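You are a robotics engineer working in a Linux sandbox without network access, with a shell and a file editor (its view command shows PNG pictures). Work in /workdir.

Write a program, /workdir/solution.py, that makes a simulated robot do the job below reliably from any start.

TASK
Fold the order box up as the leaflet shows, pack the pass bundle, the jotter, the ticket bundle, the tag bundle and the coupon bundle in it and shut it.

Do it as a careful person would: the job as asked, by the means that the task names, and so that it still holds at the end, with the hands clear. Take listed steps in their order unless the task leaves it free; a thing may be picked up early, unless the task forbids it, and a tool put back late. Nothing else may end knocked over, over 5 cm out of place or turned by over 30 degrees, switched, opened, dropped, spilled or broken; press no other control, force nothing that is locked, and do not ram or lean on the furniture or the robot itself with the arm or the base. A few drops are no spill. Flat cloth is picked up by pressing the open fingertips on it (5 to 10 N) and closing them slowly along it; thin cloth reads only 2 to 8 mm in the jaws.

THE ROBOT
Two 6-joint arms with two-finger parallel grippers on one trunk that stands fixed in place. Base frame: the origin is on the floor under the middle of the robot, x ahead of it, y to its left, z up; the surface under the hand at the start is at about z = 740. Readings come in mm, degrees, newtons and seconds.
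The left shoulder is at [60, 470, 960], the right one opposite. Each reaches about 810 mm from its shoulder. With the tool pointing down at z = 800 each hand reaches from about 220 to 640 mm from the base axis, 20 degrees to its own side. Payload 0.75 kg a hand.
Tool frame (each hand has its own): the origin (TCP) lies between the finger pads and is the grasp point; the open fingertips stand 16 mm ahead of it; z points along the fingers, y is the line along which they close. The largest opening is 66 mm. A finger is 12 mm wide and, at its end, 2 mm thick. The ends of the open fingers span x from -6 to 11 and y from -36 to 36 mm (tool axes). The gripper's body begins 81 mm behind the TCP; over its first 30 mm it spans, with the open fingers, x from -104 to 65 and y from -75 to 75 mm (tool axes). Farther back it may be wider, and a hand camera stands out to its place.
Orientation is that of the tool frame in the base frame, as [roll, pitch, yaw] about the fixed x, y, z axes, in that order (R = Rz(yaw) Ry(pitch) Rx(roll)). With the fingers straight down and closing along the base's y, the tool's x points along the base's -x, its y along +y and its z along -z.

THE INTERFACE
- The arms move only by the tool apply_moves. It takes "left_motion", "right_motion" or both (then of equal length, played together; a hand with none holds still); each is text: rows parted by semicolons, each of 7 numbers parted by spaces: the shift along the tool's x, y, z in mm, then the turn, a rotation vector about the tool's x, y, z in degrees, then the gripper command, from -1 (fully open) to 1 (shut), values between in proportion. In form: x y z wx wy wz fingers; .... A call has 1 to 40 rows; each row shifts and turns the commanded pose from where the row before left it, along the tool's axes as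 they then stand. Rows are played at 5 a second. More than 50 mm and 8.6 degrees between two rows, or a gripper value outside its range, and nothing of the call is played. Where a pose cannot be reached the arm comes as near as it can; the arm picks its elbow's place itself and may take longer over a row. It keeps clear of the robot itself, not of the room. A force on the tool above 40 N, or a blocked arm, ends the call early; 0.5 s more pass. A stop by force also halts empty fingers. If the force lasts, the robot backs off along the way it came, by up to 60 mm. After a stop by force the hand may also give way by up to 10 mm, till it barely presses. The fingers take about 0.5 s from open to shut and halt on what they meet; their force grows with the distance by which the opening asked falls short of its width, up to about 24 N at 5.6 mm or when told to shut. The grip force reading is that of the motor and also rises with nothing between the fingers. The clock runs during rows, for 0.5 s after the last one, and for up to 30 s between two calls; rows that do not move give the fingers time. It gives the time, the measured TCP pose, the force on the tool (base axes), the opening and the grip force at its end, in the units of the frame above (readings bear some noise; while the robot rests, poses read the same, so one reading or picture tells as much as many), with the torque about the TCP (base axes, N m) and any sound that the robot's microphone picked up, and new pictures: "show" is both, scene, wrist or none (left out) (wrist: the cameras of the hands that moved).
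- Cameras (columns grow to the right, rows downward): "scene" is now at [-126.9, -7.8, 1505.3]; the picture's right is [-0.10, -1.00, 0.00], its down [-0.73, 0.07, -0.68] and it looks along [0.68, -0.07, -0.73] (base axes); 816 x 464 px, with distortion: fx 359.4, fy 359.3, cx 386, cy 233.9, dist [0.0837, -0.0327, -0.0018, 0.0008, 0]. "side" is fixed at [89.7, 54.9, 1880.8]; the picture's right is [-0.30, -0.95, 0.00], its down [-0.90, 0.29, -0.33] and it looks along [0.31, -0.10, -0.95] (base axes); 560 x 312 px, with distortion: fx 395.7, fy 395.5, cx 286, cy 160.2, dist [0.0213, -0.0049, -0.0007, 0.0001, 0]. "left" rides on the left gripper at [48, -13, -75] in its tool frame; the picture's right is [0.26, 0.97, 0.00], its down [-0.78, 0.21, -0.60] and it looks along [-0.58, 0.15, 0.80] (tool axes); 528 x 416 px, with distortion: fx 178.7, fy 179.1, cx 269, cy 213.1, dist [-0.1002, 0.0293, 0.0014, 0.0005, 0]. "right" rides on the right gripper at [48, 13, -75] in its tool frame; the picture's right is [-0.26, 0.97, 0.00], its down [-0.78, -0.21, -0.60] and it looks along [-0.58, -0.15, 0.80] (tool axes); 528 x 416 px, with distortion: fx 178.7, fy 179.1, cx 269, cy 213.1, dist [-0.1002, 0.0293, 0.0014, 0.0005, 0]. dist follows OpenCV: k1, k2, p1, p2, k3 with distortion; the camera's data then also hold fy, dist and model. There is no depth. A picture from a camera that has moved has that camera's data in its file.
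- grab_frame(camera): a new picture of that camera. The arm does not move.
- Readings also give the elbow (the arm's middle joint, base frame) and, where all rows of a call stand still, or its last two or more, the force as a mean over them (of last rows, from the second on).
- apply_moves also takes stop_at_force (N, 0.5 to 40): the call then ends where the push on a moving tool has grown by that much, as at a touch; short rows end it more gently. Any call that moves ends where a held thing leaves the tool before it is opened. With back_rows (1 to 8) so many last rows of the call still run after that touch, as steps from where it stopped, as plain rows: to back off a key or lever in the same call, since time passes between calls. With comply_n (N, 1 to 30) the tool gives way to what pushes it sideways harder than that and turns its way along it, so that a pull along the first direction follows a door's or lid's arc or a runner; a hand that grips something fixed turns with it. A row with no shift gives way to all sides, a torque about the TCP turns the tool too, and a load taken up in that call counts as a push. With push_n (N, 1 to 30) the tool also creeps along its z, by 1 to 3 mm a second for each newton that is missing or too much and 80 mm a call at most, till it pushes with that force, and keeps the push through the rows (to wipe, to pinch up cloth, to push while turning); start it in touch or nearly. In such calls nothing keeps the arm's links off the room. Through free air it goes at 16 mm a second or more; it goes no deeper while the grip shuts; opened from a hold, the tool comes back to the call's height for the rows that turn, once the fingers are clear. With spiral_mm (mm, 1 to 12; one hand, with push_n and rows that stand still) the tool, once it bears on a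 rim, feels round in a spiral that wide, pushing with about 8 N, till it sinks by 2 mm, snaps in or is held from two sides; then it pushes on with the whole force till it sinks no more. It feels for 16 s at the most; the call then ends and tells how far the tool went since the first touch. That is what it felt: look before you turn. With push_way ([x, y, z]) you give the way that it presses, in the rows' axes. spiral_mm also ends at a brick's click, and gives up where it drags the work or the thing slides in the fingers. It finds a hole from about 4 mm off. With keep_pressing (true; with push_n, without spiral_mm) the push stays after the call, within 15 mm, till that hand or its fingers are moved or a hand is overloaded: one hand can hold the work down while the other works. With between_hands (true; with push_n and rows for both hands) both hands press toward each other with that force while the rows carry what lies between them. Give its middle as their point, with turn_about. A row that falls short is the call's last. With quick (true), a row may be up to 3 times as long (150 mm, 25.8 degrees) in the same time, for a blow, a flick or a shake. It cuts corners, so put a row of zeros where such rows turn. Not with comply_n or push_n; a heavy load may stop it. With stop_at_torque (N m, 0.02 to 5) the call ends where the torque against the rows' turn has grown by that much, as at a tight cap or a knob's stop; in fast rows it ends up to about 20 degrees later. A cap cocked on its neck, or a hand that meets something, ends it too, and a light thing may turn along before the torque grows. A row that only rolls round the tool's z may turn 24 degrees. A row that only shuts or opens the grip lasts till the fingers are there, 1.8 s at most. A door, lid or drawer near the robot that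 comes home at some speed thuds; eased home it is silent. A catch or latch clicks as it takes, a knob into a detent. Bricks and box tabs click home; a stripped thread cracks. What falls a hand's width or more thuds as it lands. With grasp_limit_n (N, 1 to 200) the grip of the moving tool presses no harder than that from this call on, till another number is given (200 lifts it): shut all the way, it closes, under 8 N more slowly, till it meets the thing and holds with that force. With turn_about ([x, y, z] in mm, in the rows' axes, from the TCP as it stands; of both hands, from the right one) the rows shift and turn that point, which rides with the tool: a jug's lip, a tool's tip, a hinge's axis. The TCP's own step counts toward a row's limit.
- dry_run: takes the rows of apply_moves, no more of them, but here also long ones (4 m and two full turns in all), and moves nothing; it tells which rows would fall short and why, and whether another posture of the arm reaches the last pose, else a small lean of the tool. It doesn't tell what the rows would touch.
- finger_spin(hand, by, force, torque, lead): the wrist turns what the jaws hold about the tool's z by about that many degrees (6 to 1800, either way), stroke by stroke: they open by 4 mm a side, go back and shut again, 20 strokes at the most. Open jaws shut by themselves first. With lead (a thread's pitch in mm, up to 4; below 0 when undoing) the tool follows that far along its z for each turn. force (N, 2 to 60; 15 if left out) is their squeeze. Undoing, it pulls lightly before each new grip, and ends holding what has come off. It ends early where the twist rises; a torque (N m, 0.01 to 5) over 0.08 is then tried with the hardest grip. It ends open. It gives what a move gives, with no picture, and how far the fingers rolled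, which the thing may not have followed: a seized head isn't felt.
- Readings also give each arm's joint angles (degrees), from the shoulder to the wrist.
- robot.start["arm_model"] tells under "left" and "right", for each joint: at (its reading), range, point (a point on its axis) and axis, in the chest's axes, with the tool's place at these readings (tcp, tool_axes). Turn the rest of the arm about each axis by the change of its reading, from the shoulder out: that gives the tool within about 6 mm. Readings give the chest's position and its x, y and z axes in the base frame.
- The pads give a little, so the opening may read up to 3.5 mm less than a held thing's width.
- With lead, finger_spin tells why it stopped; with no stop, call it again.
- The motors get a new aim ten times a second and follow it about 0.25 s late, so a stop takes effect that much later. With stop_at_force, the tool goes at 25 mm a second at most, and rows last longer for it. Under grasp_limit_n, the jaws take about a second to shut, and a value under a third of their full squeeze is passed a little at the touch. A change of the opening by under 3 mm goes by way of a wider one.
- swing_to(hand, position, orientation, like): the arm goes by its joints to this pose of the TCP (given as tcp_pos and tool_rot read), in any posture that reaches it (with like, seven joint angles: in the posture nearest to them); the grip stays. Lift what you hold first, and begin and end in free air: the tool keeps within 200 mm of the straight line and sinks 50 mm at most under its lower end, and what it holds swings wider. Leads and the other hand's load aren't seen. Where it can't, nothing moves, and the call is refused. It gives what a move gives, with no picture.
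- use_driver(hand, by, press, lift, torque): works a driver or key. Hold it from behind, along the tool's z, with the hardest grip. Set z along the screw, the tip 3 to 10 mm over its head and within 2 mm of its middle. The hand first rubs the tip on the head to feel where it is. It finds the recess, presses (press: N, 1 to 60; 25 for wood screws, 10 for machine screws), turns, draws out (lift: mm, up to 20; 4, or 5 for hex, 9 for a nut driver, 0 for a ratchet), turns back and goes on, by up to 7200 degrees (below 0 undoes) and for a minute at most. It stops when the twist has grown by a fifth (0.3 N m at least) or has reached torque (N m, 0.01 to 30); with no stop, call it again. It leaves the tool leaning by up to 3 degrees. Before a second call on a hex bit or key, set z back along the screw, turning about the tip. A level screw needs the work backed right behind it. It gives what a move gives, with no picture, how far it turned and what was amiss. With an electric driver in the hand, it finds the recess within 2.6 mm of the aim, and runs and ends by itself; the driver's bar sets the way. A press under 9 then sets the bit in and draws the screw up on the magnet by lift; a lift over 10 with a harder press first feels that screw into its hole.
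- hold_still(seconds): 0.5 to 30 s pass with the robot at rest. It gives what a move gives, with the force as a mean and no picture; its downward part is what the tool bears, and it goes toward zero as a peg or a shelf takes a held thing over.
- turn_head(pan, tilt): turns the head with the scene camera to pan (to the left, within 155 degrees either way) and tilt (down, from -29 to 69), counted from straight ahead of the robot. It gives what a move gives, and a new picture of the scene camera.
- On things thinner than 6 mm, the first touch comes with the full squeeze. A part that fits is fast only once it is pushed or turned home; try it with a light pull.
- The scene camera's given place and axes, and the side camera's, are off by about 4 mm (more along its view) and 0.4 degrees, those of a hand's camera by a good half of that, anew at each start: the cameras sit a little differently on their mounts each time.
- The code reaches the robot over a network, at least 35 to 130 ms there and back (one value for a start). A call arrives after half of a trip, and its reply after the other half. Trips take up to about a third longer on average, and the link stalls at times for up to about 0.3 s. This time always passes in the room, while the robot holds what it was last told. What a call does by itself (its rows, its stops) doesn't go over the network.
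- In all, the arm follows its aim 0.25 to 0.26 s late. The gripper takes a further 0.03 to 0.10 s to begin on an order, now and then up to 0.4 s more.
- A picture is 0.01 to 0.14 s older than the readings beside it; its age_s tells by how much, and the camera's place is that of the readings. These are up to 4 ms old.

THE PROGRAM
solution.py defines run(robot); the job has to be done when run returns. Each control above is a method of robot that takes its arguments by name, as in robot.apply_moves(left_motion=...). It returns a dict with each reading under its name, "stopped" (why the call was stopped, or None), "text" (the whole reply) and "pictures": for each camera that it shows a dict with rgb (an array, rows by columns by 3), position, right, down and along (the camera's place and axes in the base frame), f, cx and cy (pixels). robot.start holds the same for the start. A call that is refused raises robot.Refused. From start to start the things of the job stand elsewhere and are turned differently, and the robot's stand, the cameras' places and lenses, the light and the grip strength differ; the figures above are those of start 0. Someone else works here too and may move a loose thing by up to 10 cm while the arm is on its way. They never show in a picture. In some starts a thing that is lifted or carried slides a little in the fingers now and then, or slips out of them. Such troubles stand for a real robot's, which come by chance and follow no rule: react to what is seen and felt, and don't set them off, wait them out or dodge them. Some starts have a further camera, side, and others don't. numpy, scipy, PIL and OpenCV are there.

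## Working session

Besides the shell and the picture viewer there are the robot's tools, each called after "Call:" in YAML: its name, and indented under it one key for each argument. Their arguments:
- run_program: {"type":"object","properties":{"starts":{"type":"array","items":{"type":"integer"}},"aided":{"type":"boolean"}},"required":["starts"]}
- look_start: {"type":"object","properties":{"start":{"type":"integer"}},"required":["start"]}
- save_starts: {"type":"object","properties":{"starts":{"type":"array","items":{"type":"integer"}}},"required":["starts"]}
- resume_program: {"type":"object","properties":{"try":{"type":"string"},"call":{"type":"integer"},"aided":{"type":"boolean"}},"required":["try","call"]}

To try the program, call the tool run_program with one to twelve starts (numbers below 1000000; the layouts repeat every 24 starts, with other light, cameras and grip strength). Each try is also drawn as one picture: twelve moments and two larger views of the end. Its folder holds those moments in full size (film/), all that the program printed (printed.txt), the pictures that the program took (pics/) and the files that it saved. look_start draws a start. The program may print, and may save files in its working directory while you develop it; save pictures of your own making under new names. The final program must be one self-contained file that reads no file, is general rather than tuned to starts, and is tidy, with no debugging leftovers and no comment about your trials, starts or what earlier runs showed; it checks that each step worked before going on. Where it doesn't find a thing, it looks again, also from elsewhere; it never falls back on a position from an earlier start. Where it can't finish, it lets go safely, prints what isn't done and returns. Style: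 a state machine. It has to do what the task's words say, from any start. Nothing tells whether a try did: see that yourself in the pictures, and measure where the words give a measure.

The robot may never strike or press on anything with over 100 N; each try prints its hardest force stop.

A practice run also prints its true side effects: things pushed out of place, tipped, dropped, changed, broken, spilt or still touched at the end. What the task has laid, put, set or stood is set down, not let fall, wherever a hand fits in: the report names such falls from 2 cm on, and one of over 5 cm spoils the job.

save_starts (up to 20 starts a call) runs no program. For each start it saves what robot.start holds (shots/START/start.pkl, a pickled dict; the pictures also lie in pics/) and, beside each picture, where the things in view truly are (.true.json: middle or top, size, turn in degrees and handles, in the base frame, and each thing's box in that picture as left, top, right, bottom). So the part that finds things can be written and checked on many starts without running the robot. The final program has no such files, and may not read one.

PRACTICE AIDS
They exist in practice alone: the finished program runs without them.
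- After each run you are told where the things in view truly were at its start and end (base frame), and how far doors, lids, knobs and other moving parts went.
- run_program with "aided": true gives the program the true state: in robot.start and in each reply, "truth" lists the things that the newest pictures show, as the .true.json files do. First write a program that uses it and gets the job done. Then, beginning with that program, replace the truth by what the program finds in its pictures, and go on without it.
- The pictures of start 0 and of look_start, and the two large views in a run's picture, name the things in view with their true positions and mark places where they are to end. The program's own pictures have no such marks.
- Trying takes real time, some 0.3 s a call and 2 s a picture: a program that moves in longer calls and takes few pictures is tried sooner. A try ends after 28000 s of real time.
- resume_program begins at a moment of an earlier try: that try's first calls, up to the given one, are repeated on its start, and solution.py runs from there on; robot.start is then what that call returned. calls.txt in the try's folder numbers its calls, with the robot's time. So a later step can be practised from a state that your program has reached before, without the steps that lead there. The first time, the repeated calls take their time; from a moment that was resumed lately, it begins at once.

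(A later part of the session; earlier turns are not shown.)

```bash
cd /workdir && cat src/c_wbundles.py src/d_arm.py src/e_plan.py
```

```text
# ----------------------------------------------------- seeing the bundles
# Colours are differences from the table's, on the scales of log_colours().

BUNDLE_HEIGHT = 16.0
BUNDLES = {
    "pass bundle": (89, 51, (-0.28, 0.02, -0.05, 0.12)),
    "jotter": (89, 51, (0.04, 0.02, 0.13, 0.2)),
    "ticket bundle": (90, 45, (0.13, -0.36, -0.02, 0.12)),
    "tag bundle": (80, 45, (0.46, 0.52, 0.02, 0.12)),
    "coupon bundle": (80, 40, (0.03, 0.44, -0.08, 0.12)),
}
BAND_COLOUR = (0.46, 0.22, -0.07, 0.03)
ON_TABLE = (0, 0, -0.03, 0.07), (1, 1, 1, 0.8)            # the ground's colour, and the scales' weights
ON_CARD = (0.5, 0.14, -0.45, 0), (1, 1, 0.35, 0)


def log_colours(rgb, cell):
    """Warmth, greenness, lightness and fine print; a colour cast only adds a constant to them."""
    r, g, b = np.moveaxis(np.log(rgb + 10), -1, 0)
    light = (r + g + b) / 3
    size = 2 * int(5 / cell) + 1
    strokes = cv2.morphologyEx(light, cv2.MORPH_BLACKHAT, np.ones((size, size), np.uint8))
    return np.stack([r - b, 1.2 * (2 * g - r - b), 0.8 * (light + strokes),
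                     cv2.GaussianBlur(np.minimum(3 * strokes, 0.5), (0, 0), 4 / cell)])


def bundle_regions(name, offsets, cell, parallax):
    """Soft masks of the ground round a bundle, its top, its band and the sides that show, in its own axes."""
    length, width, _ = BUNDLES[name]

    def patch(middle, *half):
        return np.clip((half - abs(offsets - middle)) / cell + 0.5, 0, 1).prod(-1)

    top, band = patch(0, length / 2, width / 2), patch((0.277 * length, 0), 0.1 * length, width / 2)
    whole, around = (np.max([patch(t * parallax, length / 2 + rim, width / 2 + rim) for t in (0, 0.5, 1)], 0)
                     for rim in (0, 10))
    return np.float32([around - whole, top - band, band, whole - top])


def match_bundle(estimate, view, name, centre, reach, cell, yaws, floor=0.0, ground=ON_TABLE):
    """The place (x, y, yaw) within reach of the centre where the bundle matches best, and how well (0 to 1)."""
    eye = estimate.camera(view)[0]
    parallax = (eye[:2] - centre[:2]) * min(BUNDLE_HEIGHT / (eye[2] - TABLE - floor), 0.2)
    pad = int((68 + np.linalg.norm(parallax)) / cell)
    xs, ys = (c + cell * np.arange(-int(reach / cell) - pad, int(reach / cell) + pad + 1) for c in centre[:2])
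    rgb, seen = top_view(estimate, view, TABLE + floor + BUNDLE_HEIGHT, xs, ys)
    seen &= cv2.blur(rgb.mean(2), (3, 3)) > 0.18 * np.percentile(view.light, 75)
    colours = log_colours(rgb, cell) * seen * np.reshape(ground[1], (4, 1, 1))
    shape = [next_fast_len(n) for n in seen.shape]
    layers = rfft2(np.float32([seen, (colours**2).sum(0), *colours]), shape)
    colour = BUNDLES[name][2]
    palette = np.float32([ground[0], colour, BAND_COLOUR, (*colour[:2], colour[2] - 0.3, 0.15)]) * np.float32(ground[1])
    expected = palette[1:3] - palette[0]
    offsets = np.stack(np.meshgrid(*[cell * np.arange(pad, -pad - 1, -1)] * 2, indexing="ij"), -1)
    best = vec(*centre[:2], 0), 0.0
    for yaw in yaws:
        own = rz(yaw)[:2, :2]
        regions = bundle_regions(name, offsets @ own, cell, parallax @ own)
        sums = irfft2(rfft2(regions, shape)[:, None] * layers, shape)[..., 2 * pad:len(xs), 2 * pad:len(ys)]
        counts, count = sums[:, 0], sums[:, 0].sum(0) + 1
        shown, drawn = sums[:, 2:].sum(0), np.tensordot(palette.T, counts, 1)
        shared = np.tensordot(palette, sums[:, 2:], 2) - (shown * drawn).sum(0) / count
        spread = sums[:, 1].sum(0) + np.tensordot((palette**2).sum(1), counts, 1) - (shown**2 + drawn**2).sum(0) / count
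        means = sums[:3, 2:] / (counts[:3, None] + 1)
        steps = means[1:] - means[0]
        likeness = np.tensordot(expected, steps, 2) / np.sqrt((expected**2).sum() * (steps**2).sum((0, 1)) + 1e-6)
        visible = np.min(counts[:3] / regions[:3].sum((1, 2))[:, None, None], 0)
        scores = 2 * shared / (spread + 0.1) * np.maximum(likeness, 0)**4 * np.clip(visible / 0.45, 0, 1)
        i, j = np.unravel_index(scores.argmax(), scores.shape)
        if scores[i, j] > best[1]:
            best = vec(xs[i + pad], ys[j + pad], yaw), scores[i, j]
    return best


def spot_bundle(estimate, view, name, centres, reach, yaws, **where):
    """Search coarsely round each of the centres, then finely."""
    place, _ = max((match_bundle(estimate, view, name, centre, reach, 4.0, yaws, **where) for centre in centres),
                   key=lambda found: found[1])
    return match_bundle(estimate, view, name, place, 7, 1.0, place[2] + np.arange(-12, 13, 2), **where)


# ------------------------------------------------------------------ moving

STIFFNESS = vec(1.0, 5.0, 3.5, 1.4, 1.8, 1.0)        # N m per degree
SAG = vec(0, 0.14, 0.14, 0.45, 0.45, 0)              # degrees per N m of weight
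FRICTION = vec(0.14, 0.22, 0.12, 0.13, 0.13, 0.1)    # degrees of lag
LOAD_FRICTION = vec(0.08, 0.08, 0.08, 0.08, 0.08, 0)  # further degrees per N m


class Trouble(Exception):
    """A step did not work out."""


class Stopped(Trouble):
    """The robot cut a move short."""


class Cramped(Trouble):
    """A hand cannot get to where it is needed."""


class Pose:
    """A true tool pose, with the opening and the force that the fingertips are to exert."""

    def __init__(self, position, axes, gap, force=(0, 0, 0)):
        self.position = np.array(position, float)
        self.axes = axes
        self.gap = gap
        self.force = np.array(force, float)

    def but(self, shift=(0, 0, 0), gap=None, force=None):
        return Pose(self.position + shift, self.axes, self.gap if gap is None else gap,
                    self.force if force is None else force)

    def toward(self, other, t):
        axes = self.axes @ turn(rotvec(self.axes.T @ other.axes) * t)
        mix = lambda a, b: a + (b - a) * t
        return Pose(mix(self.position, other.position), axes, mix(self.gap, other.gap),
                    mix(self.force, other.force))

    def tip(self, finger=0):
        return self.position + self.axes @ tip_offset(self.gap, finger)


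def tip_offset(gap, finger):
    """The end of a finger's pad (finger: -1, 1, or 0 for the middle) in the tool frame."""
    return vec(3, finger * gap / 2, FINGER_TIP)


def at_tip(point, axes, gap, finger=0, force=(0, 0, 0)):
    return Pose(point - axes @ tip_offset(gap, finger), axes, gap, force)


def weight_torques(hand, q):
    position, tool, points, axes = chain(hand, q)
    masses = [(1, 0.8, points[1] * 0.35 + points[2] * 0.65), (2, 0.32, points[2] * 0.65 + points[3] * 0.35),
              (3, 0.41, points[2] * 0.17 + points[3] * 0.83), (4, 0.115, points[3] + tool[:, 2] * 45),
              (5, 0.6, position + tool @ vec(-8, 0, -100))]
    torques = np.zeros(6)
    for link, mass, centre in masses:
        torques[:link + 1] += (np.cross(centre - points, -0.00981 * mass * UP) * axes).sum(1)[:link + 1]
    return torques


class Arm:
    """Turns wanted true poses into rows, making up for sag, friction and give."""

    def __init__(self, hand, estimate):
        self.hand = hand
        self.estimate = estimate
        self.goal = self.command = self.strain = None
        self.drag = np.zeros(6)
        self.trim = np.zeros(3)     # what is added to the wanted place because the tool fell short
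        self.adrift = True          # whether the robot's commanded pose is known only roughly

    def aim(self, pose):
        """The pose to command so that the tool comes to the wanted one."""
        q = self.estimate.reading(self.hand, pose.position + self.trim, pose.axes)
        position, tool, points, axes = chain(self.hand, q)
        levers = position + tool[:, 2] * FINGER_TIP - points
        push = (np.cross(levers, pose.force) * axes).sum(1) / 1000
        weight = weight_torques(self.hand, q)
        strain = q + push / STIFFNESS
        if self.strain is not None:
            self.drag = np.clip(self.drag + (strain - self.strain) / 0.15, -1, 1)
        self.strain = strain
        lag = self.drag * (FRICTION + LOAD_FRICTION * abs(push - weight))
        return chain(self.hand, strain - SAG * weight + lag)[:2]

    def restart(self, pose):
        """Take the arm to be at rest in this pose."""
        self.strain, self.drag, self.trim, self.adrift = None, np.zeros(6), np.zeros(3), True
        self.command, self.goal = self.aim(pose), pose

    def row(self, pose):
        """A row toward the pose, and whether it gets there."""
        target, start = Pose(*self.aim(pose), 0), Pose(*self.command, 0)
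        count = 1 + int(max(np.linalg.norm(target.position - start.position) / 49,
                            np.linalg.norm(rotvec(start.axes.T @ target.axes)) / 8.4))
        step = start.toward(target, 1 / count)
        self.command, self.goal = (step.position, step.axes), pose
        return np.r_[(step.position - start.position) @ start.axes, rotvec(start.axes.T @ step.axes),
                     np.clip(1 - 2 * pose.gap / WIDEST, -1, 1)], count == 1

    def route(self, poses, speed, spin):
        """The poses with steps filled in between them."""
        route, before = [], self.goal
        for pose in poses:
            count = 1 + int(max(np.linalg.norm(pose.position - before.position) / speed,
                                np.linalg.norm(rotvec(before.axes.T @ pose.axes)) / spin,
                                np.linalg.norm(pose.force - before.force) / 6) - 1e-6)
            route += [before.toward(pose, k / count) for k in range(1, count + 1)]
            before = pose
        return route


class Rig:
    """The robot with its two arms, its cameras and what they have shown."""

    def __init__(self, robot):
        self.robot = robot
        self.reply = robot.start
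        self.estimate = Estimate()
        self.arms = {hand: Arm(hand, self.estimate) for hand in HANDS}
        self.bundles = {}       # where each bundle was last seen
        self.packed = []
        self.carried = None     # the hand that holds a bundle, and the pose where it took it
        self.outcomes = [{}]    # the crease angles that the last step may have left
        self.focus = 0          # the y, in the box's frame, of the part that is being worked on
        self.clicks = self.pinches = 0
        self.heel = 0           # degrees by which a pinch is tipped to load its inner fingertip
        self.peaks = {}         # how far each crease has been bent

    def listen(self, reply):
        self.clicks += sum(line.count("click") for line in reply["text"].splitlines() if line.startswith("heard"))
        return reply

    def note(self, reply):
        self.reply = self.listen(reply)
        return reply

    def now(self, hand):
        """The tool's true pose, from the newest reading."""
        joints = joint_angles(hand, *read_pose(self.reply, hand))
        return Pose(*self.estimate.arm(hand, joints)[:2], self.reply[hand + "_finger_gap"])

    def goal(self, hand):
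        return self.arms[hand].goal

    def shortfall(self, hand):
        return self.goal(hand).position - self.now(hand).position

    def trim(self, hand, share=(1, 1, 0)):
        """Make up, from now on, for what the hand has come to rest off its goal."""
        self.arms[hand].trim += np.clip(self.shortfall(hand) * share, -8, 8)

    def swing(self, hand, pose):
        """Go to a pose in free air by the joints, which also tells where the command stands."""
        arm = self.arms[hand]
        arm.restart(pose.but(gap=self.reply[hand + "_finger_gap"]))
        position, axes = arm.command
        like = np.insert(joint_angles(hand, position, axes), 2, 0)
        if hand == "left":
            like *= (-1, 1, 1, 1, -1, 1, -1)
        orientation = Rotation.from_matrix(axes).as_euler("xyz", degrees=True)
        self.note(self.robot.swing_to(hand=hand, position=position.tolist(),
                                      orientation=orientation.tolist(), like=like.tolist()))
        arm.adrift = False

    def move(self, ways, speed=30, spin=6, wait=0, carrying=False, **options):
        """Take each hand through its list of poses, then stay for so many rows."""
        routes = {hand: self.arms[hand].route(poses, speed, spin) for hand, poses in ways.items()}
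        for hand, route in routes.items():
            if min(reach_margin(hand, *chain(hand, self.estimate.reading(hand, p.position, p.axes))[:2])
                   for p in route) < 0.5:
                raise Cramped("a pose is out of the %s hand's reach" % hand)
        done, length = 0, max(map(len, routes.values())) + wait
        while done < length:
            texts, reached = {hand: [] for hand in routes}, []
            while done < length and len(reached) < 40:
                rows = {hand: self.arms[hand].row(route[min(done, len(route) - 1)]) for hand, route in routes.items()}
                for hand, (row, _) in rows.items():
                    texts[hand].append(" ".join("%.4f" % v for v in row))
                done += all(there for _, there in rows.values())
                reached.append(done)
            reply = self.note(self.robot.apply_moves(
                **{hand + "_motion": ";".join(rows) for hand, rows in texts.items()}, **options))
            stop = reply["stopped"] or ("out of reach" if "out of reach" in reply["text"] else "")
            if stop:
                for hand in HANDS:
                    self.arms[hand].restart(self.now(hand))
                if carrying or "left the tool" not in stop:
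                    raise Stopped(stop)
                row = re.search(r"row (\d+)", stop)
                done = min(reached[int(row[1]) - 1] if row else done, length - 1)

    def view(self, camera):
        reply = self.listen(self.robot.grab_frame(camera=camera))
        return View(camera, reply["pictures"][camera], self.reply)


# ---------------------------------------------------------- choosing poses

SIDE_OF = {"left": 1, "right": -1}
OTHER = {"left": "right", "right": "left"}
PLATE_X, PLATE_Z = 185.0, 846.0       # the robot's own deck, with the margin that it keeps
LEAFLET_X, LEAFLET_Y = 598.0, 320.0


def box_axes(rig):
    return rz(rig.estimate.x[2])


def box_point(rig, x, y, z):
    return vec(*rig.estimate.x[:2], TABLE) + box_axes(rig) @ vec(x, y, z)


def lid_slope(rig):
    return rig.estimate.angle("back") + rig.estimate.angle("lid")


def pointing(closing, lean=(0, 0, 0)):
    """Tool axes with y along the closing line, pointing down, then turned by the lean."""
    y = unit(np.array(closing, float))
    return turn(lean) @ np.array([np.cross(y, -UP), y, -UP]).T


def heading(hand, point):
    d = point - SHOULDER[hand]
    return np.arctan2(d[1], d[0]) / RAD


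def leaning(direction, lean):
    """Tool axes with the fingers pointing down and, by the lean, along the direction."""
    return rz(direction) @ ry(-lean) @ DOWN


def resting_on(point, axes, gap, force):
    """The pose in which the lowest corner of the fingertips lies level with the point."""
    return at_tip(point + UP * 5 * abs(axes[2, 0]), axes, gap, 0, (0, 0, -force))


def looking(hand, target, distance, tilt, direction, roll=0):
    """A pose from which the hand's camera sees the target just beside the fingers."""
    axes = leaning(direction, tilt) @ rz(roll)
    sight = axes @ unit(vec(-0.2, 0.08 * SIDE_OF[hand], 1))
    eye = target - sight * distance
    return within_reach(hand, Pose(eye - axes @ vec(48, -13 * SIDE_OF[hand], -75), axes, WIDEST))


def spheres_of(poses, fingers=True):
    """The gripper's spheres in the room for each of the poses."""
    every = []
    for pose in poses:
        local = np.vstack([hand_spheres(pose.gap), (45, 0, -90, 23)])
        local = local[local[:, 2] < (99 if fingers else -60)]
        every.append(np.c_[pose.position + local[:, :3] @ pose.axes.T, local[:, 3]])
    return np.vstack(every)


def gap_between(a, b):
    return (cdist(a[:, :3], b[:, :3]) - a[:, 3:] - b[:, 3]).min()


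def forearm_spheres(hand, poses):
    spheres = []
    for pose in poses:
        elbow, wrist = chain(hand, joint_angles(hand, pose.position, pose.axes))[2][2:4]
        spheres += [(*(wrist + (elbow - wrist) * t), 40) for t in (0, 0.15, 0.3, 0.45)]
    return np.array(spheres)


def card_spheres(frames):
    return np.vstack([np.c_[origin + PANELS[name].grid @ axes.T, np.full(len(PANELS[name].grid), 2)]
                      for name, (axes, origin) in frames.items()])


def lid_spheres(estimate):
    return card_spheres({name: frame for name, frame in estimate.frames().items() if "lid" in (name, PANELS[name].parent)})


def freedom(hand, poses):
    """The least room (in mm, reach counted alike) that the gripper's body has from the fixed things along the poses."""
    x, y, z, radius = spheres_of(poses, fingers=False).T
    deck = np.hypot(np.maximum(x - PLATE_X, 0), np.maximum(z - PLATE_Z, 0)) - radius
    leaflet = np.maximum((LEAFLET_X + 0.55 * (z - TABLE) - x) * 0.87, abs(y) - LEAFLET_Y) - radius
    reach = min(reach_margin(hand, pose.position, pose.axes) for pose in poses)
    return min(deck.min(), leaflet.min(), (z - TABLE - radius).min(), 3 * reach - 9, 8 * reach - 24)


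def card_room(hand, poses, card, fingers=True):
    return gap_between(np.vstack([spheres_of(poses, fingers), forearm_spheres(hand, poses)]), card)


def ranked(estimate, hand, ways, enough=20):
    """(score, poses) for each way, given as (cost, poses); the best first."""
    card = card_spheres(estimate.frames())
    scored = [(min(freedom(hand, poses), card_room(hand, poses, card, False), enough) - cost, poses) for cost, poses in ways]
    return sorted(scored, key=lambda pair: -pair[0])


def choose(rig, ways, creases={}):
    """One of its ways for each hand, such that they have most room from each other and from the box with these creases."""
    best = {}
    for hand, options in ways.items():
        best[hand] = [option for option in ranked(rig.estimate.supposing(creases), hand, options)[:12] if option[0] > -12]
        if not best[hand]:
            raise Cramped("the %s hand has no room" % hand)
    if len(best) == 1:
        say("  choose", {h: round(o[0][0]) for h, o in best.items()})
        return {hand: options[0][1] for hand, options in best.items()}
    shapes = {hand: [spheres_of(poses) for _, poses in options] for hand, options in best.items()}
    pairs = [(left[0] + right[0] + 2 * min(gap_between(a, b), 25), left[1], right[1])
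             for left, a in zip(best["left"], shapes["left"]) for right, b in zip(best["right"], shapes["right"])]
    _, left, right = max(pairs, key=lambda pair: pair[0])
    say("  choose", round(_), round(gap_between(spheres_of(left), spheres_of(right))))
    return {"left": left, "right": right}


def within_reach(hand, pose):
    """The pose, drawn toward the shoulder if the arm would have to stretch for it."""
    wrist = pose.position - pose.axes[:, 2] * HAND - SHOULDER[hand]
    return pose.but(-unit(wrist * (1, 1, 0)) * max(np.linalg.norm(wrist) - 590, 0))


def transit(hand, start, end, corners=(), step=39):
    """Poses along straight lines by way of the corners (x, y), with the tool turning as the joints would turn it."""
    a, b = (joint_angles(hand, pose.position, pose.axes) for pose in (start, end))
    points = np.array([start.position[:2], *corners, end.position[:2]])
    lengths = np.r_[0, np.cumsum(np.linalg.norm(np.diff(points, axis=0), axis=1) + 1e-3)]
    count = 1 + int(max(abs(b - a).max() / 30, lengths[-1] / step))
    poses = []
    for t in np.union1d(np.arange(1, count) / count, lengths[1:-1] / lengths[-1]):
        x, y = (np.interp(t * lengths[-1], lengths, column) for column in points.T)
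        z = start.position[2] + (end.position[2] - start.position[2]) * t
        poses.append(within_reach(hand, Pose((x, y, z), chain(hand, a + (b - a) * t)[1], end.gap)))
    return poses + [end]


def travel(rig, targets, height=130):
    """Take the hands up, across and down to the targets: the fingertips at least so high, and over the lid if need be."""
    lid = lid_spheres(rig.estimate)

    def across(hand, height):
        start, end = (within_reach(hand, pose.but(UP * max(TABLE + height - pose.tip()[2], 0), force=(0, 0, 0)))
                      for pose in (rig.goal(hand), targets[hand]))
        return [start, *transit(hand, start, end)]

    ways = {}
    for hand, target in targets.items():
        way = across(hand, height)
        if card_room(hand, way, lid) < min(card_room(hand, [way[0], way[-1]], lid) - 3, 30):
            way = across(hand, max(lid[:, 2].max() + 35 - TABLE, height))
        rig.arms[hand].trim[:] = 0
        if rig.arms[hand].adrift:
            rig.move({hand: way[:1]})
            rig.swing(hand, way[0])
        ways[hand] = way + [target]
    rig.move(ways, speed=40, spin=8)
```

```bash
cd /workdir && cat src/f_steps.py src/g_pack.py
```

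```text
# ------------------------------------------------- watching and placing the box

CAMERAS = ("scene", *HANDS)
FITTING = 0.7               # the least share of the outline that matches where the estimate is right


class Moved(Trouble):
    """The box is not where it was."""


def rest_pose(hand):
    return Pose((330, SIDE_OF[hand] * 430, 1020), DOWN, WIDEST)


def rest(rig):
    travel(rig, {hand: rest_pose(hand) for hand in HANDS})


def best_fit(rig, views, guesses=({},), reaches=(12, 8, 5, 3, 3)):
    """Of the guesses (crease angles by name, the likeliest first) the one that fits the views best, with its match."""
    trials = [rig.estimate.supposing(guess) for guess in guesses]
    matches = [trial.fit(views, reaches) for trial in trials]
    best = np.argmax([trial.hits - 2 * trial.misses - 6 * rank for rank, trial in enumerate(trials)])
    say("  fit", vec(*matches) * 100, [int(t.hits - 2 * t.misses) for t in trials], describe(trials[best]), true_state(rig))
    return matches[best], trials[best]


def search_box(rig, guesses=({},)):
    """Find the box anew from the head, with the hands out of the way."""
    rest(rig)
    view = rig.view("scene")
    rig.estimate.x[PLACE] = find_box(rig.estimate, view, rig.estimate.x[2] + np.arange(-180, 180, 4))
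    rig.estimate.loosen(10, 3)
    match, trial = best_fit(rig, [view], guesses, (8, 5, 3, 3))
    if match < FITTING:
        raise Moved("the box is not to be seen as it should be")
    rig.estimate.take(trial)


def calibrate(rig):
    """Learn the errors of each arm from how the flat blank looks to its camera in several postures."""
    for hand in HANDS:
        fitted = 0
        for x, y, distance, tilt, swivel, roll in (
                (0, 90, 330, 10, 0, 0), (-40, 120, 230, 5, 0, 70), (40, 120, 230, 5, 0, -70),
                (0, 110, 230, 35, 30, 0), (-60, 60, 230, 30, -35, 0)):
            target = box_point(rig, x, y if hand == "left" else -y - 60, 0)
            pose = looking(hand, target, distance, tilt, heading(hand, target) + swivel, roll)
            if reach_margin(hand, pose.position, pose.axes) < 4:
                continue
            travel(rig, {hand: pose})
            rig.move({hand: [pose]})
            match, trial = best_fit(rig, [rig.view(hand)], reaches=(24, 16, 10, 5, 3, 3)[fitted > 1:])
            if match > FITTING:
                rig.estimate.take(trial)
                fitted += 1
        travel(rig, {hand: rest_pose(hand)})
        confirm_box(rig)
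        if fitted < 3:
            raise Moved("the %s hand does not see the blank where it should be" % hand)


def stand_back(rig):
    """Take both hands out of the way, to where their cameras see the part of the box that is being worked on."""
    lids = np.vstack([lid_spheres(rig.estimate.supposing(outcome)) for outcome in [{}, *rig.outcomes]])
    poses = {}
    for hand in HANDS:
        target = box_point(rig, 0, rig.focus, 0) + vec(0, 70 * SIDE_OF[hand], 0)
        options = []
        for distance, tilt, swivel in product((290, 340, 390), (25, 40), (15, -10, -35)):
            pose = looking(hand, target, distance, tilt, heading(hand, target) - swivel * SIDE_OF[hand])
            cost = distance / 25 + tilt / 5 - swivel / 15
            options.append((min(freedom(hand, [pose]) + 25, card_room(hand, [pose], lids), 35) - cost, pose))
        poses[hand] = max(options, key=lambda pair: pair[0])[1]
    travel(rig, poses)


def inspect(rig):
    """See where the box is now, and which of the outcomes of the last step has come about."""
    rig.estimate.loosen(5, 2)
    for attempt in range(2):
        stand_back(rig)
        match, trial = best_fit(rig, [rig.view(camera) for camera in CAMERAS], rig.outcomes, (16, 10, 5, 3, 3))
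        if match > FITTING:
            rig.estimate.take(trial).settle()
            rig.outcomes = [{}]
            return
        if attempt == 0:
            search_box(rig, rig.outcomes)
    raise Moved("the box is not to be seen as it should be")


def confirm_box(rig):
    """Make sure that the box has stayed where it was while the hands were on their way."""
    trial = Estimate().take(rig.estimate)
    trial.loosen(5, 2)
    match = trial.fit([rig.view("scene")], (6, 3, 3))
    shift = abs(trial.x - rig.estimate.x)[PLACE]
    say("  confirm %.2f" % match, shift)
    if match < 0.55 or (shift > (5, 5, 2.5)).any():
        raise Moved("the box has been moved")


def hover(pose, height=15):
    return pose.but(UP * height, force=(0, 0, 0))


def withdrawn(pose, distance):
    return pose.but(-pose.axes[:, 2] * distance, force=(0, 0, 0))


def take_places(rig, ways, heights={}):
    """Bring each hand down from above to the first pose of its way."""
    travel(rig, {hand: hover(poses[0], heights.get(hand, 15)) for hand, poses in ways.items()})
    confirm_box(rig)
    for hand in ways:
        rig.trim(hand)
    rig.move({hand: [hover(poses[0], 0), poses[0]] for hand, poses in ways.items()}, speed=5)


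def let_go(rig, hand):
    rig.move({hand: [hover(rig.goal(hand), 0), hover(rig.goal(hand))]})


def release(rig, hand, opened, away):
    """Open the fingers, give them time to come free, and only then take the hand away."""
    rig.move({hand: [opened]}, wait=2)
    rig.move({hand: [away]}, speed=15)


def slide_places(start, end):
    count = 2 + int(max(np.linalg.norm((end - start)[:2]) / 10, abs(end - start)[2] / 2.5))
    return [start + (end - start) * t for t in np.linspace(0, 1, count)]


def slide_spots(rig):
    """For each hand the spots (cost, x, y) where the card is flat and free."""
    front = [(0, 0, 120), (2, -50, 120), (2, 50, 120)] if rig.estimate.angle("front") < 5 else []
    return {"left": front + [(3, 0, 50), (4, -40, 40), (4, 40, 40)],
            "right": [(0, 0, -200), (2, -40, -200), (2, 40, -200), (4, 0, -130), (4, 0, -270)]}


def slide_box(rig, place, press=9):
    """Press a fingertip of each hand on the flat card and slide the box over the table to the place."""
    places = slide_places(rig.estimate.x[PLACE], place)
    options = {hand: [] for hand in HANDS}
    for hand, spots in slide_spots(rig).items():
        for (cost, *spot), lean in product(spots, (0, 10, 20, 30, 38)):
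            points = [vec(*p[:2], TABLE) + rz(p[2]) @ (*spot, CARD) for p in places]
            drag = unit(points[-1] - points[0]) * press * 0.6
            poses = [resting_on(point, leaning(heading(hand, np.mean(points, 0)), lean), 0, press) for point in points]
            options[hand].append((cost + abs(lean - 10) / 5, poses[:1] + [pose.but(force=pose.force + drag) for pose in poses]))
    ways = choose(rig, options)
    take_places(rig, ways)
    rig.move({hand: poses[1:] for hand, poses in ways.items()})
    for hand in HANDS:
        rig.trim(hand)
    rig.move({hand: poses[-1:] for hand, poses in ways.items()}, wait=1)
    rig.estimate.x[PLACE] = place
    rig.estimate.loosen(6, 2)
    for arm in rig.arms.values():
        arm.trim[:] = 0
    rig.move({hand: [poses[-1].but(force=(0, 0, -press)), hover(poses[-1], 0), hover(poses[-1])]
              for hand, poses in ways.items()})


def drag_box(rig, place):
    """Take the front wall between the left hand's fingers and draw and turn the tray over the table to the place.

    The grip can work the wall's tabs loose, so they are pressed home again afterwards.
    """
    def way(flip, pitch, x=-3):
        def pose(place, gap):
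            point = vec(*place[:2], TABLE) + rz(place[2]) @ (x, WALL_Y - 3.3, WALL_HEIGHT - 13)
            return at_tip(point, rz(place[2]) @ pointing((0, flip, 0), (0, pitch, 0)), gap)
        start = rig.estimate.x[PLACE]
        return [pose(start, 30), *[pose(p, 0) for p in slide_places(start, place)], pose(place, 30)]

    poses = choose(rig, {"left": [(abs(pitch) / 3, way(flip, pitch)) for flip in (1, -1) for pitch in (0, 10, -10)]})["left"]
    travel(rig, {"right": rest_pose("right")})
    take_places(rig, {"left": poses}, {"left": 30})
    rig.move({"left": poses[1:2]}, wait=2)
    say("  drag grip", rig.reply["left_finger_gap"], rig.reply["left_grip_force"])
    probe(rig, ("scene",), "gripped")
    rig.move({"left": poses[2:-1]}, spin=3, wait=2)
    probe(rig, ("scene",), "dragged")
    rig.estimate.x[PLACE] = place
    rig.estimate.loosen(8, 5)
    top = hover(poses[-2], 17).but(rz(place[2]) @ vec(0, -2.5, 0) - rig.shortfall("left") * (1, 1, 0))
    release(rig, "left", poses[-1], hover(poses[-1], 35))
    probe(rig, ("scene",), "released")
    rig.move({"left": [hover(top, 18)]}, wait=2)
    rig.trim("left")
    rig.move({"left": [top, top.but(force=(0, 0, -22))]}, speed=5, wait=10)
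    say("  reseat", rig.shortfall("left") @ box_axes(rig), rig.reply["left_wrist_force"])
    rig.move({"left": [top, hover(top, 25)]})
    probe(rig, ("scene",), "left")


# ------------------------------------------------------ handling the bundles

BERTHS = {      # x, y and yaw in the box's frame, the height of what the bundle rests on, and the play along x
    "pass bundle": (39, 18, 90, CARD, 11),
    "jotter": (39, 18, 90, CARD + BUNDLE_HEIGHT, 11),
    "ticket bundle": (-42, 18, 90, CARD, 11),
    "tag bundle": (-42, 18, 90, CARD + BUNDLE_HEIGHT, 11),
    "coupon bundle": (-3, -61, 0, CARD, 35),
}
TABLE_TILES = [vec(x, y) for x in (340, 600) for y in (-520, -260, 0, 260, 520)]
SURE = 0.4
CLEARANCE = 25.0
GRIP_HEIGHT = 2.5


class Bundle:
    """Where a bundle lies: x, y and yaw, and the height of what it rests on."""

    def __init__(self, name, place, floor=0.0):
        self.name, self.place, self.floor = name, place, floor
        self.length, self.width = BUNDLES[name][:2]

    def distance(self, points):
        """The least level distance of the points from the bundle."""
        local = abs((points[:, :2] - self.place[:2]) @ rz(self.place[2])[:2, :2]) - (self.length / 2, self.width / 2)
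        return (np.linalg.norm(np.maximum(local, 0), axis=1) + np.minimum(local.max(1), 0)).min()

    def points(self):
        grid = np.stack(np.meshgrid(*[np.linspace(-0.5, 0.5, 7)] * 2), -1).reshape(-1, 2) * (self.length, self.width)
        return self.place[:2] + grid @ rz(self.place[2])[:2, :2].T

    def grip(self, lean, flip, reverse, shift, tilt=0):
        """The open gripper astride the bundle."""
        along = rz(self.place[2] + reverse)
        height = TABLE + self.floor + GRIP_HEIGHT + 5 * np.sin(lean * RAD) + 0.2 * abs(tilt)
        point = vec(*self.place[:2], height) + along @ vec(shift + 5 * np.tan(lean * RAD), 0, 0)
        return at_tip(point, along @ rx(tilt) @ ry(-lean) @ DOWN @ rz(flip), min(self.width + 15, WIDEST))


def berth(rig, name):
    x, y, yaw, floor, _ = BERTHS[name]
    return Bundle(name, vec(*box_point(rig, x, y, 0)[:2], rig.estimate.x[2] + yaw), floor)


def in_tray(rig, point):
    """How far the point lies inside the tray's walls (below zero: outside)."""
    local = abs((point[:2] - rig.estimate.x[:2]) @ box_axes(rig)[:2, :2]) - (SIDE_X, WALL_Y)
    return -np.linalg.norm(np.maximum(local, 0)) - min(local.max(), 0)


def floor_under(rig, name, place):
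    """The height of what a bundle at this place rests on."""
    for other in rig.bundles.values():
        if other.name != name and other.floor < BUNDLE_HEIGHT and other.distance(place[None]) < -3:
            return other.floor + BUNDLE_HEIGHT
    above = vec(*place[:2], TABLE + 300)
    return CARD if np.isfinite(card_depth(rig.estimate.frames(), above, -UP[None])[0]) else 0.0


def see_bundle(rig, view, name, centres, reach=132, floor=0.0, yaws=range(-180, 180, 12)):
    """The bundle as this view shows it near one of the centres, on the table or on the card; else None."""
    near_card = [centre for centre in centres if in_tray(rig, centre) > -300 - reach]
    found = [spot_bundle(rig.estimate, view, name, around, reach, yaws, floor=floor, ground=ground)
             for around, ground in ((centres, ON_TABLE), (near_card, ON_CARD)) if around]
    place, score = max(found, key=lambda pair: pair[1])
    rival = max(match_bundle(rig.estimate, view, other, place, 12, 3.0, place[2] + vec(0, 180), floor, ground)[1]
                for other in BUNDLES if other != name for ground in (ON_TABLE, ON_CARD))
    say("  see", name, view.camera, place, "%.2f rival %.2f" % (score, rival), [round(float(f[1]), 2) for f in found], errs(rig, name, place))
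    return Bundle(name, place, floor_under(rig, name, place)) if score > max(SURE, rival) else None


def find_bundles(rig, names):
    """Unless the places of these bundles are known, look for the loose ones: from the head, then with the hands' cameras."""
    def missing():
        return [name for name in names if name not in rig.bundles]

    def search(view, wanted, centres):
        for name in wanted:
            bundle = see_bundle(rig, view, name, centres)
            if bundle:
                rig.bundles[name] = bundle

    if missing():
        rest(rig)
        search(rig.view("scene"), [name for name in BUNDLES if name not in rig.packed], TABLE_TILES)
    for hand, x, y in (("left", 430, 380), ("right", 430, -400), ("left", *rig.estimate.x[:2]),
                       ("right", 560, -330), ("left", 560, 300), ("right", 330, -220), ("left", 330, 250)):
        if missing():
            target = vec(x, y, TABLE)
            travel(rig, {hand: looking(hand, target, 300, 12, heading(hand, target)), OTHER[hand]: rest_pose(OTHER[hand])})
            search(rig.view(hand), missing(), [target[:2] + corner for corner in product((-125, 125), repeat=2)])
    if missing():
        raise Trouble("the %s is nowhere to be seen" % missing()[0])


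def crowding(rig, bundle, grip):
    """By how much the fingers, astride the bundle, would come too near to the other bundles."""
    tips = np.array([grip.tip(finger) - grip.axes[:, 2] * back for finger in (-1, 1) for back in (0, 14)])
    return max([11 - other.distance(tips) for other in rig.bundles.values()
                if other.name != bundle.name and other.floor > bundle.floor - 8] + [0])


def transfers(rig, bundle, target):
    """The best hand for taking the bundle to the target, with its score and its two grips."""
    ways = []
    for lean, flip, reverse, shift, tilt in product((0, 10, 20), (0, 180), (0, 180), (0, -15, 15), (0, -5, 5)):
        grip = bundle.grip(lean, flip, reverse, shift, tilt)
        cost = lean / 4 + abs(shift) / 4 + abs(tilt) + crowding(rig, bundle, grip)
        for leave in (target.grip(lean, flip, turned, shift) for turned in (0, 180)):
            ways.append((cost + crowding(rig, target, leave), [grip, leave, hover(leave, 66 - target.floor)]))
    best = {}
    for hand in HANDS:
        swivel = lambda poses: np.ptp([joint_angles(hand, p.position, p.axes)[5] for p in poses])
        options = [(cost + swivel(poses) / 100, poses) for cost, poses in ways
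                   if min(reach_margin(hand, p.position, p.axes) for p in poses) > 2]
        best[hand] = ranked(rig.estimate, hand, options, 12)[0] if options else (-99, None)
    hand = max(HANDS, key=lambda hand: best[hand][0])
    return (hand, *best[hand])


def look_closely(rig, hand, bundle, pose):
    """Go over the pose and see the bundle from there; its old place no longer counts."""
    del rig.bundles[bundle.name]
    travel(rig, {hand: within_reach(hand, hover(pose, 85)).but(gap=WIDEST), OTHER[hand]: rest_pose(OTHER[hand])}, 100)
    return see_bundle(rig, rig.view(hand), bundle.name, [bundle.place], floor=bundle.floor)


def feel_down(rig, hand, pose):
    """Lower the hand till it bears on something; gives how far above the pose it comes to rest."""
    rig.move({hand: [hover(pose, 8), pose.but(-UP, force=(0, 0, -5))]}, speed=3)
    return rig.now(hand).position[2] - pose.position[2]


def draw_aside(rig, bundle, target):
    """Press the fingertips on a bundle that lies where it cannot be gripped and draw it to where it can."""
    hand = "left" if bundle.place[1] > 0 else "right"
    top = vec(*bundle.place[:2], TABLE + bundle.floor + BUNDLE_HEIGHT)
    things = np.vstack([card_spheres(rig.estimate.frames())[:, :2]]
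                       + [other.points() for other in rig.bundles.values() if other.name != bundle.name])

    def worth(shift):
        way = [Bundle(bundle.name, bundle.place + shift * t, bundle.floor) for t in (0.3, 0.6, 1)]
        room = min(step.distance(things) for step in way)
        remoteness = np.linalg.norm(way[-1].place[:2] - (400, 400 * SIDE_OF[hand]))
        return max(transfers(rig, way[-1], target)[1], -25) + 2 * min(room, 10) - remoteness / 8

    shift = max((rz(angle) @ vec(length, 0, 0) for angle in range(0, 360, 30) for length in (40, 75)), key=worth)
    starts = {lean: resting_on(top, leaning(heading(hand, top), lean), 14, 9) for lean in (0, 15, 30, 40, 50)}
    drag = vec(0, 0, -9) + 5 * unit(shift)
    poses = choose(rig, {hand: [(lean / 5, [start, start.but(force=drag), start.but(shift, force=drag)])
                                for lean, start in starts.items()]})[hand]
    say("  draw", bundle.name, shift)
    seen = look_closely(rig, hand, bundle, poses[0])
    if not seen:
        return
    if np.linalg.norm((seen.place - bundle.place)[:2]) > 15:
        rig.bundles[bundle.name] = seen
        return
    poses = [pose.but((seen.place - bundle.place) * (1, 1, 0)) for pose in poses]
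    travel(rig, {hand: hover(poses[0], 20)}, 60)
    height = feel_down(rig, hand, poses[0])
    rig.move({hand: [pose.but(UP * height) for pose in poses]}, speed=10)
    rig.move({hand: [hover(poses[-1], 0), hover(poses[-1], 30)]}, speed=10)


def take_bundle(rig, hand, bundle, grip):
    """Feel for the floor beside the bundle and close the fingers on it just above."""
    travel(rig, {hand: hover(grip, 25)}, 60)
    rig.trim(hand)
    height = feel_down(rig, hand, hover(grip, -GRIP_HEIGHT))
    say("  touch %.1f" % height, rig.reply[hand + "_wrist_force"])
    if height > 9.5:
        raise Trouble("a finger came down on something beside the %s" % bundle.name)
    grip = hover(grip, height if bundle.floor < BUNDLE_HEIGHT else 4)
    rig.move({hand: [grip, grip, grip.but(gap=bundle.width - 9)]}, wait=2)
    if abs(rig.reply[hand + "_finger_gap"] - bundle.width + 1) > 3.5:
        raise Trouble("the fingers did not close on the %s" % bundle.name)
    rig.carried = hand, rig.goal(hand)


def carry_way(rig, hand, start, end):
    """Poses from one grip to the other: low over the table, and into the tray from its side, just over the wall."""
    def lifted(pose):
        clear = -in_tray(rig, pose.tip()) if rig.estimate.angle("front") > 45 else np.inf
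        height = TABLE + GRIP_HEIGHT + np.interp(clear, (60, 78), (66, 30))
        return within_reach(hand, pose.but(UP * (height - pose.tip()[2]), gap=start.gap, force=(0, 0, 1)))
    inner, outer = sorted((in_tray(rig, pose.tip()) for pose in (start, end)), reverse=True)
    gate = [box_point(rig, 210 * SIDE_OF[hand], 0, 0)[:2]] if inner > 0 and outer < -130 else []
    return [lifted(pose) for pose in (start, *transit(hand, start, end, gate, 18))]


def put_bundle(rig, hand, bundle, grip, target, leave):
    """Carry the bundle over, allow for how it then sits in the fingers, and set it down."""
    way = carry_way(rig, hand, rig.goal(hand), leave)
    low = max(next((k for k, pose in enumerate(way) if pose.tip()[2] > TABLE + 45), len(way)), 1)
    rig.move({hand: way[:low]}, speed=25, carrying=True)
    now = rig.now(hand)
    turned = now.axes @ grip.axes.T
    middle = now.position + turned @ (vec(*bundle.place[:2], TABLE + bundle.floor) - grip.position)
    lengthwise = unit(now.axes[:, 0] * (1, 1, 0))
    yaw = bundle.place[2] + np.arctan2(turned[1, 0], turned[0, 0]) / RAD
    held = see_bundle(rig, rig.view(hand), bundle.name, [middle], 24, middle[2] - TABLE, [yaw])
    slid = (held.place - middle)[:2] @ lengthwise[:2] if held else 0
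    say("  slid %.1f" % slid)
    shifted = leave.but(-slid * unit(leave.axes[:, 0] * (1, 1, 0)))
    if abs(slid) > 7 and crowding(rig, target, shifted) < crowding(rig, target, leave) + 1:
        leave = shifted
    leave = leave.but(gap=way[0].gap)
    rig.move({hand: carry_way(rig, hand, way[low - 1], leave)}, speed=22, carrying=True)
    if in_tray(rig, target.place) > 0:
        confirm_box(rig)
    rig.move({hand: [hover(leave, 22)]}, speed=22, carrying=True)
    rig.trim(hand, (0.6, 0.6, 0))
    rig.move({hand: [hover(leave, 14), hover(leave, 7)]}, speed=8, carrying=True)
    rig.move({hand: [leave.but(force=(0, 0, -3))]}, speed=3)
    say("  down", rig.now(hand).position - leave.position)
    free = leave.but(gap=bundle.width + 6)
    rig.carried = None
    rig.move({hand: [free]}, wait=2)
    rig.move({hand: [hover(free, 20), hover(free, 55 - target.floor),
                     within_reach(hand, hover(free, 95 - target.floor).but(gap=WIDEST))]}, speed=15, wait=1)


def back_off(rig):
    """Set down whatever is held, open the fingers and take both hands up and away."""
    if rig.carried and rig.reply[rig.carried[0] + "_grip_force"] > 5 < rig.reply[rig.carried[0] + "_finger_gap"]:
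        hand, grip = rig.carried
        rig.carried = None
        rig.move({hand: carry_way(rig, hand, rig.goal(hand).but(gap=grip.gap), grip) + [grip.but(force=(0, 0, -3))]}, speed=10)
    rig.carried = None
    for hand in HANDS:
        pose = rig.goal(hand).but(force=(0, 0, 0))
        rig.move({hand: [pose, *[pose.but(gap=min(rig.now(hand).gap + 10, WIDEST))] * 2]}, grasp_limit_n=FULL_GRIP)
        rig.move({hand: [within_reach(hand, withdrawn(rig.goal(hand), np.clip(TABLE + 100 - pose.tip()[2], 40, 100)))]}, speed=15)


def move_bundle(rig, name, target):
    """Take the bundle to the target and see where it has come to lie; or, if it has moved, only see that."""
    bundle = rig.bundles[name]
    hand, score, grips = transfers(rig, bundle, target)
    say("  transfer", bundle.name, hand, round(score))
    if score < -8:
        draw_aside(rig, bundle, target)
        return
    seen = look_closely(rig, hand, bundle, grips[0])
    if not seen:
        return
    taker, score, grips = transfers(rig, seen, target)
    if np.linalg.norm((seen.place - bundle.place)[:2]) < 25 and taker == hand and score >= -8:
        take_bundle(rig, hand, seen, grips[0])
        put_bundle(rig, hand, seen, grips[0], target, grips[1])
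        yaw = seen.place[2] + rotvec(grips[1].axes @ grips[0].axes.T)[2]
        yaw = target.place[2] + 180 * round((yaw - target.place[2]) / 180)
        seen = see_bundle(rig, rig.view(hand), name, [target.place], 40, target.floor, [yaw])
    if seen:
        rig.bundles[name] = seen


def swept_by(rig, places):
    """Points of the table that the box covers on its way to these places."""
    way = [rig.estimate.x[PLACE]]
    for place in places:
        way += slide_places(way[-1], place)
    card = np.vstack([card_spheres(panel_frames(place, rig.estimate.x[ANGLES])) for place in way[::2] + way[-1:]])
    return card[card[:, 2] < TABLE + 45, :2]


def parking_place(rig, name, swept):
    """A place on the table, clear of the box's way and of the other bundles, where the bundle is easily taken again."""
    bundle = rig.bundles[name]
    others = np.vstack([other.points() for other in rig.bundles.values() if other.name != name])
    options = []
    for hand, ys in (("left", range(260, 521, 20)), ("right", range(-490, -199, 20))):
        for x, y, swivel in product(range(270, 591, 20), ys, (0, -45, 45, 90)):
            span = np.linalg.norm((x, y) - SHOULDER[hand][:2])
            cost = np.linalg.norm((x, y) - bundle.place[:2]) / 15 + max(span - 460, 260 - span, 0) / 5 + abs(swivel) / 15
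            if (y > 0) == (bundle.place[1] > 0):
                options.append((cost, Bundle(name, vec(x, y, heading(hand, vec(x, y, 0)) + swivel))))
    best = np.inf, None
    for cost, place in sorted(options, key=lambda pair: pair[0]):
        if cost < best[0]:
            cost += 2 * (max(CLEARANCE + 15 - place.distance(swept), 0) + max(30 - place.distance(others), 0))
            best = min(best, (cost, place), key=lambda pair: pair[0])
    say("  park", name, best[1].place, round(best[0]))
    return best[1]
```

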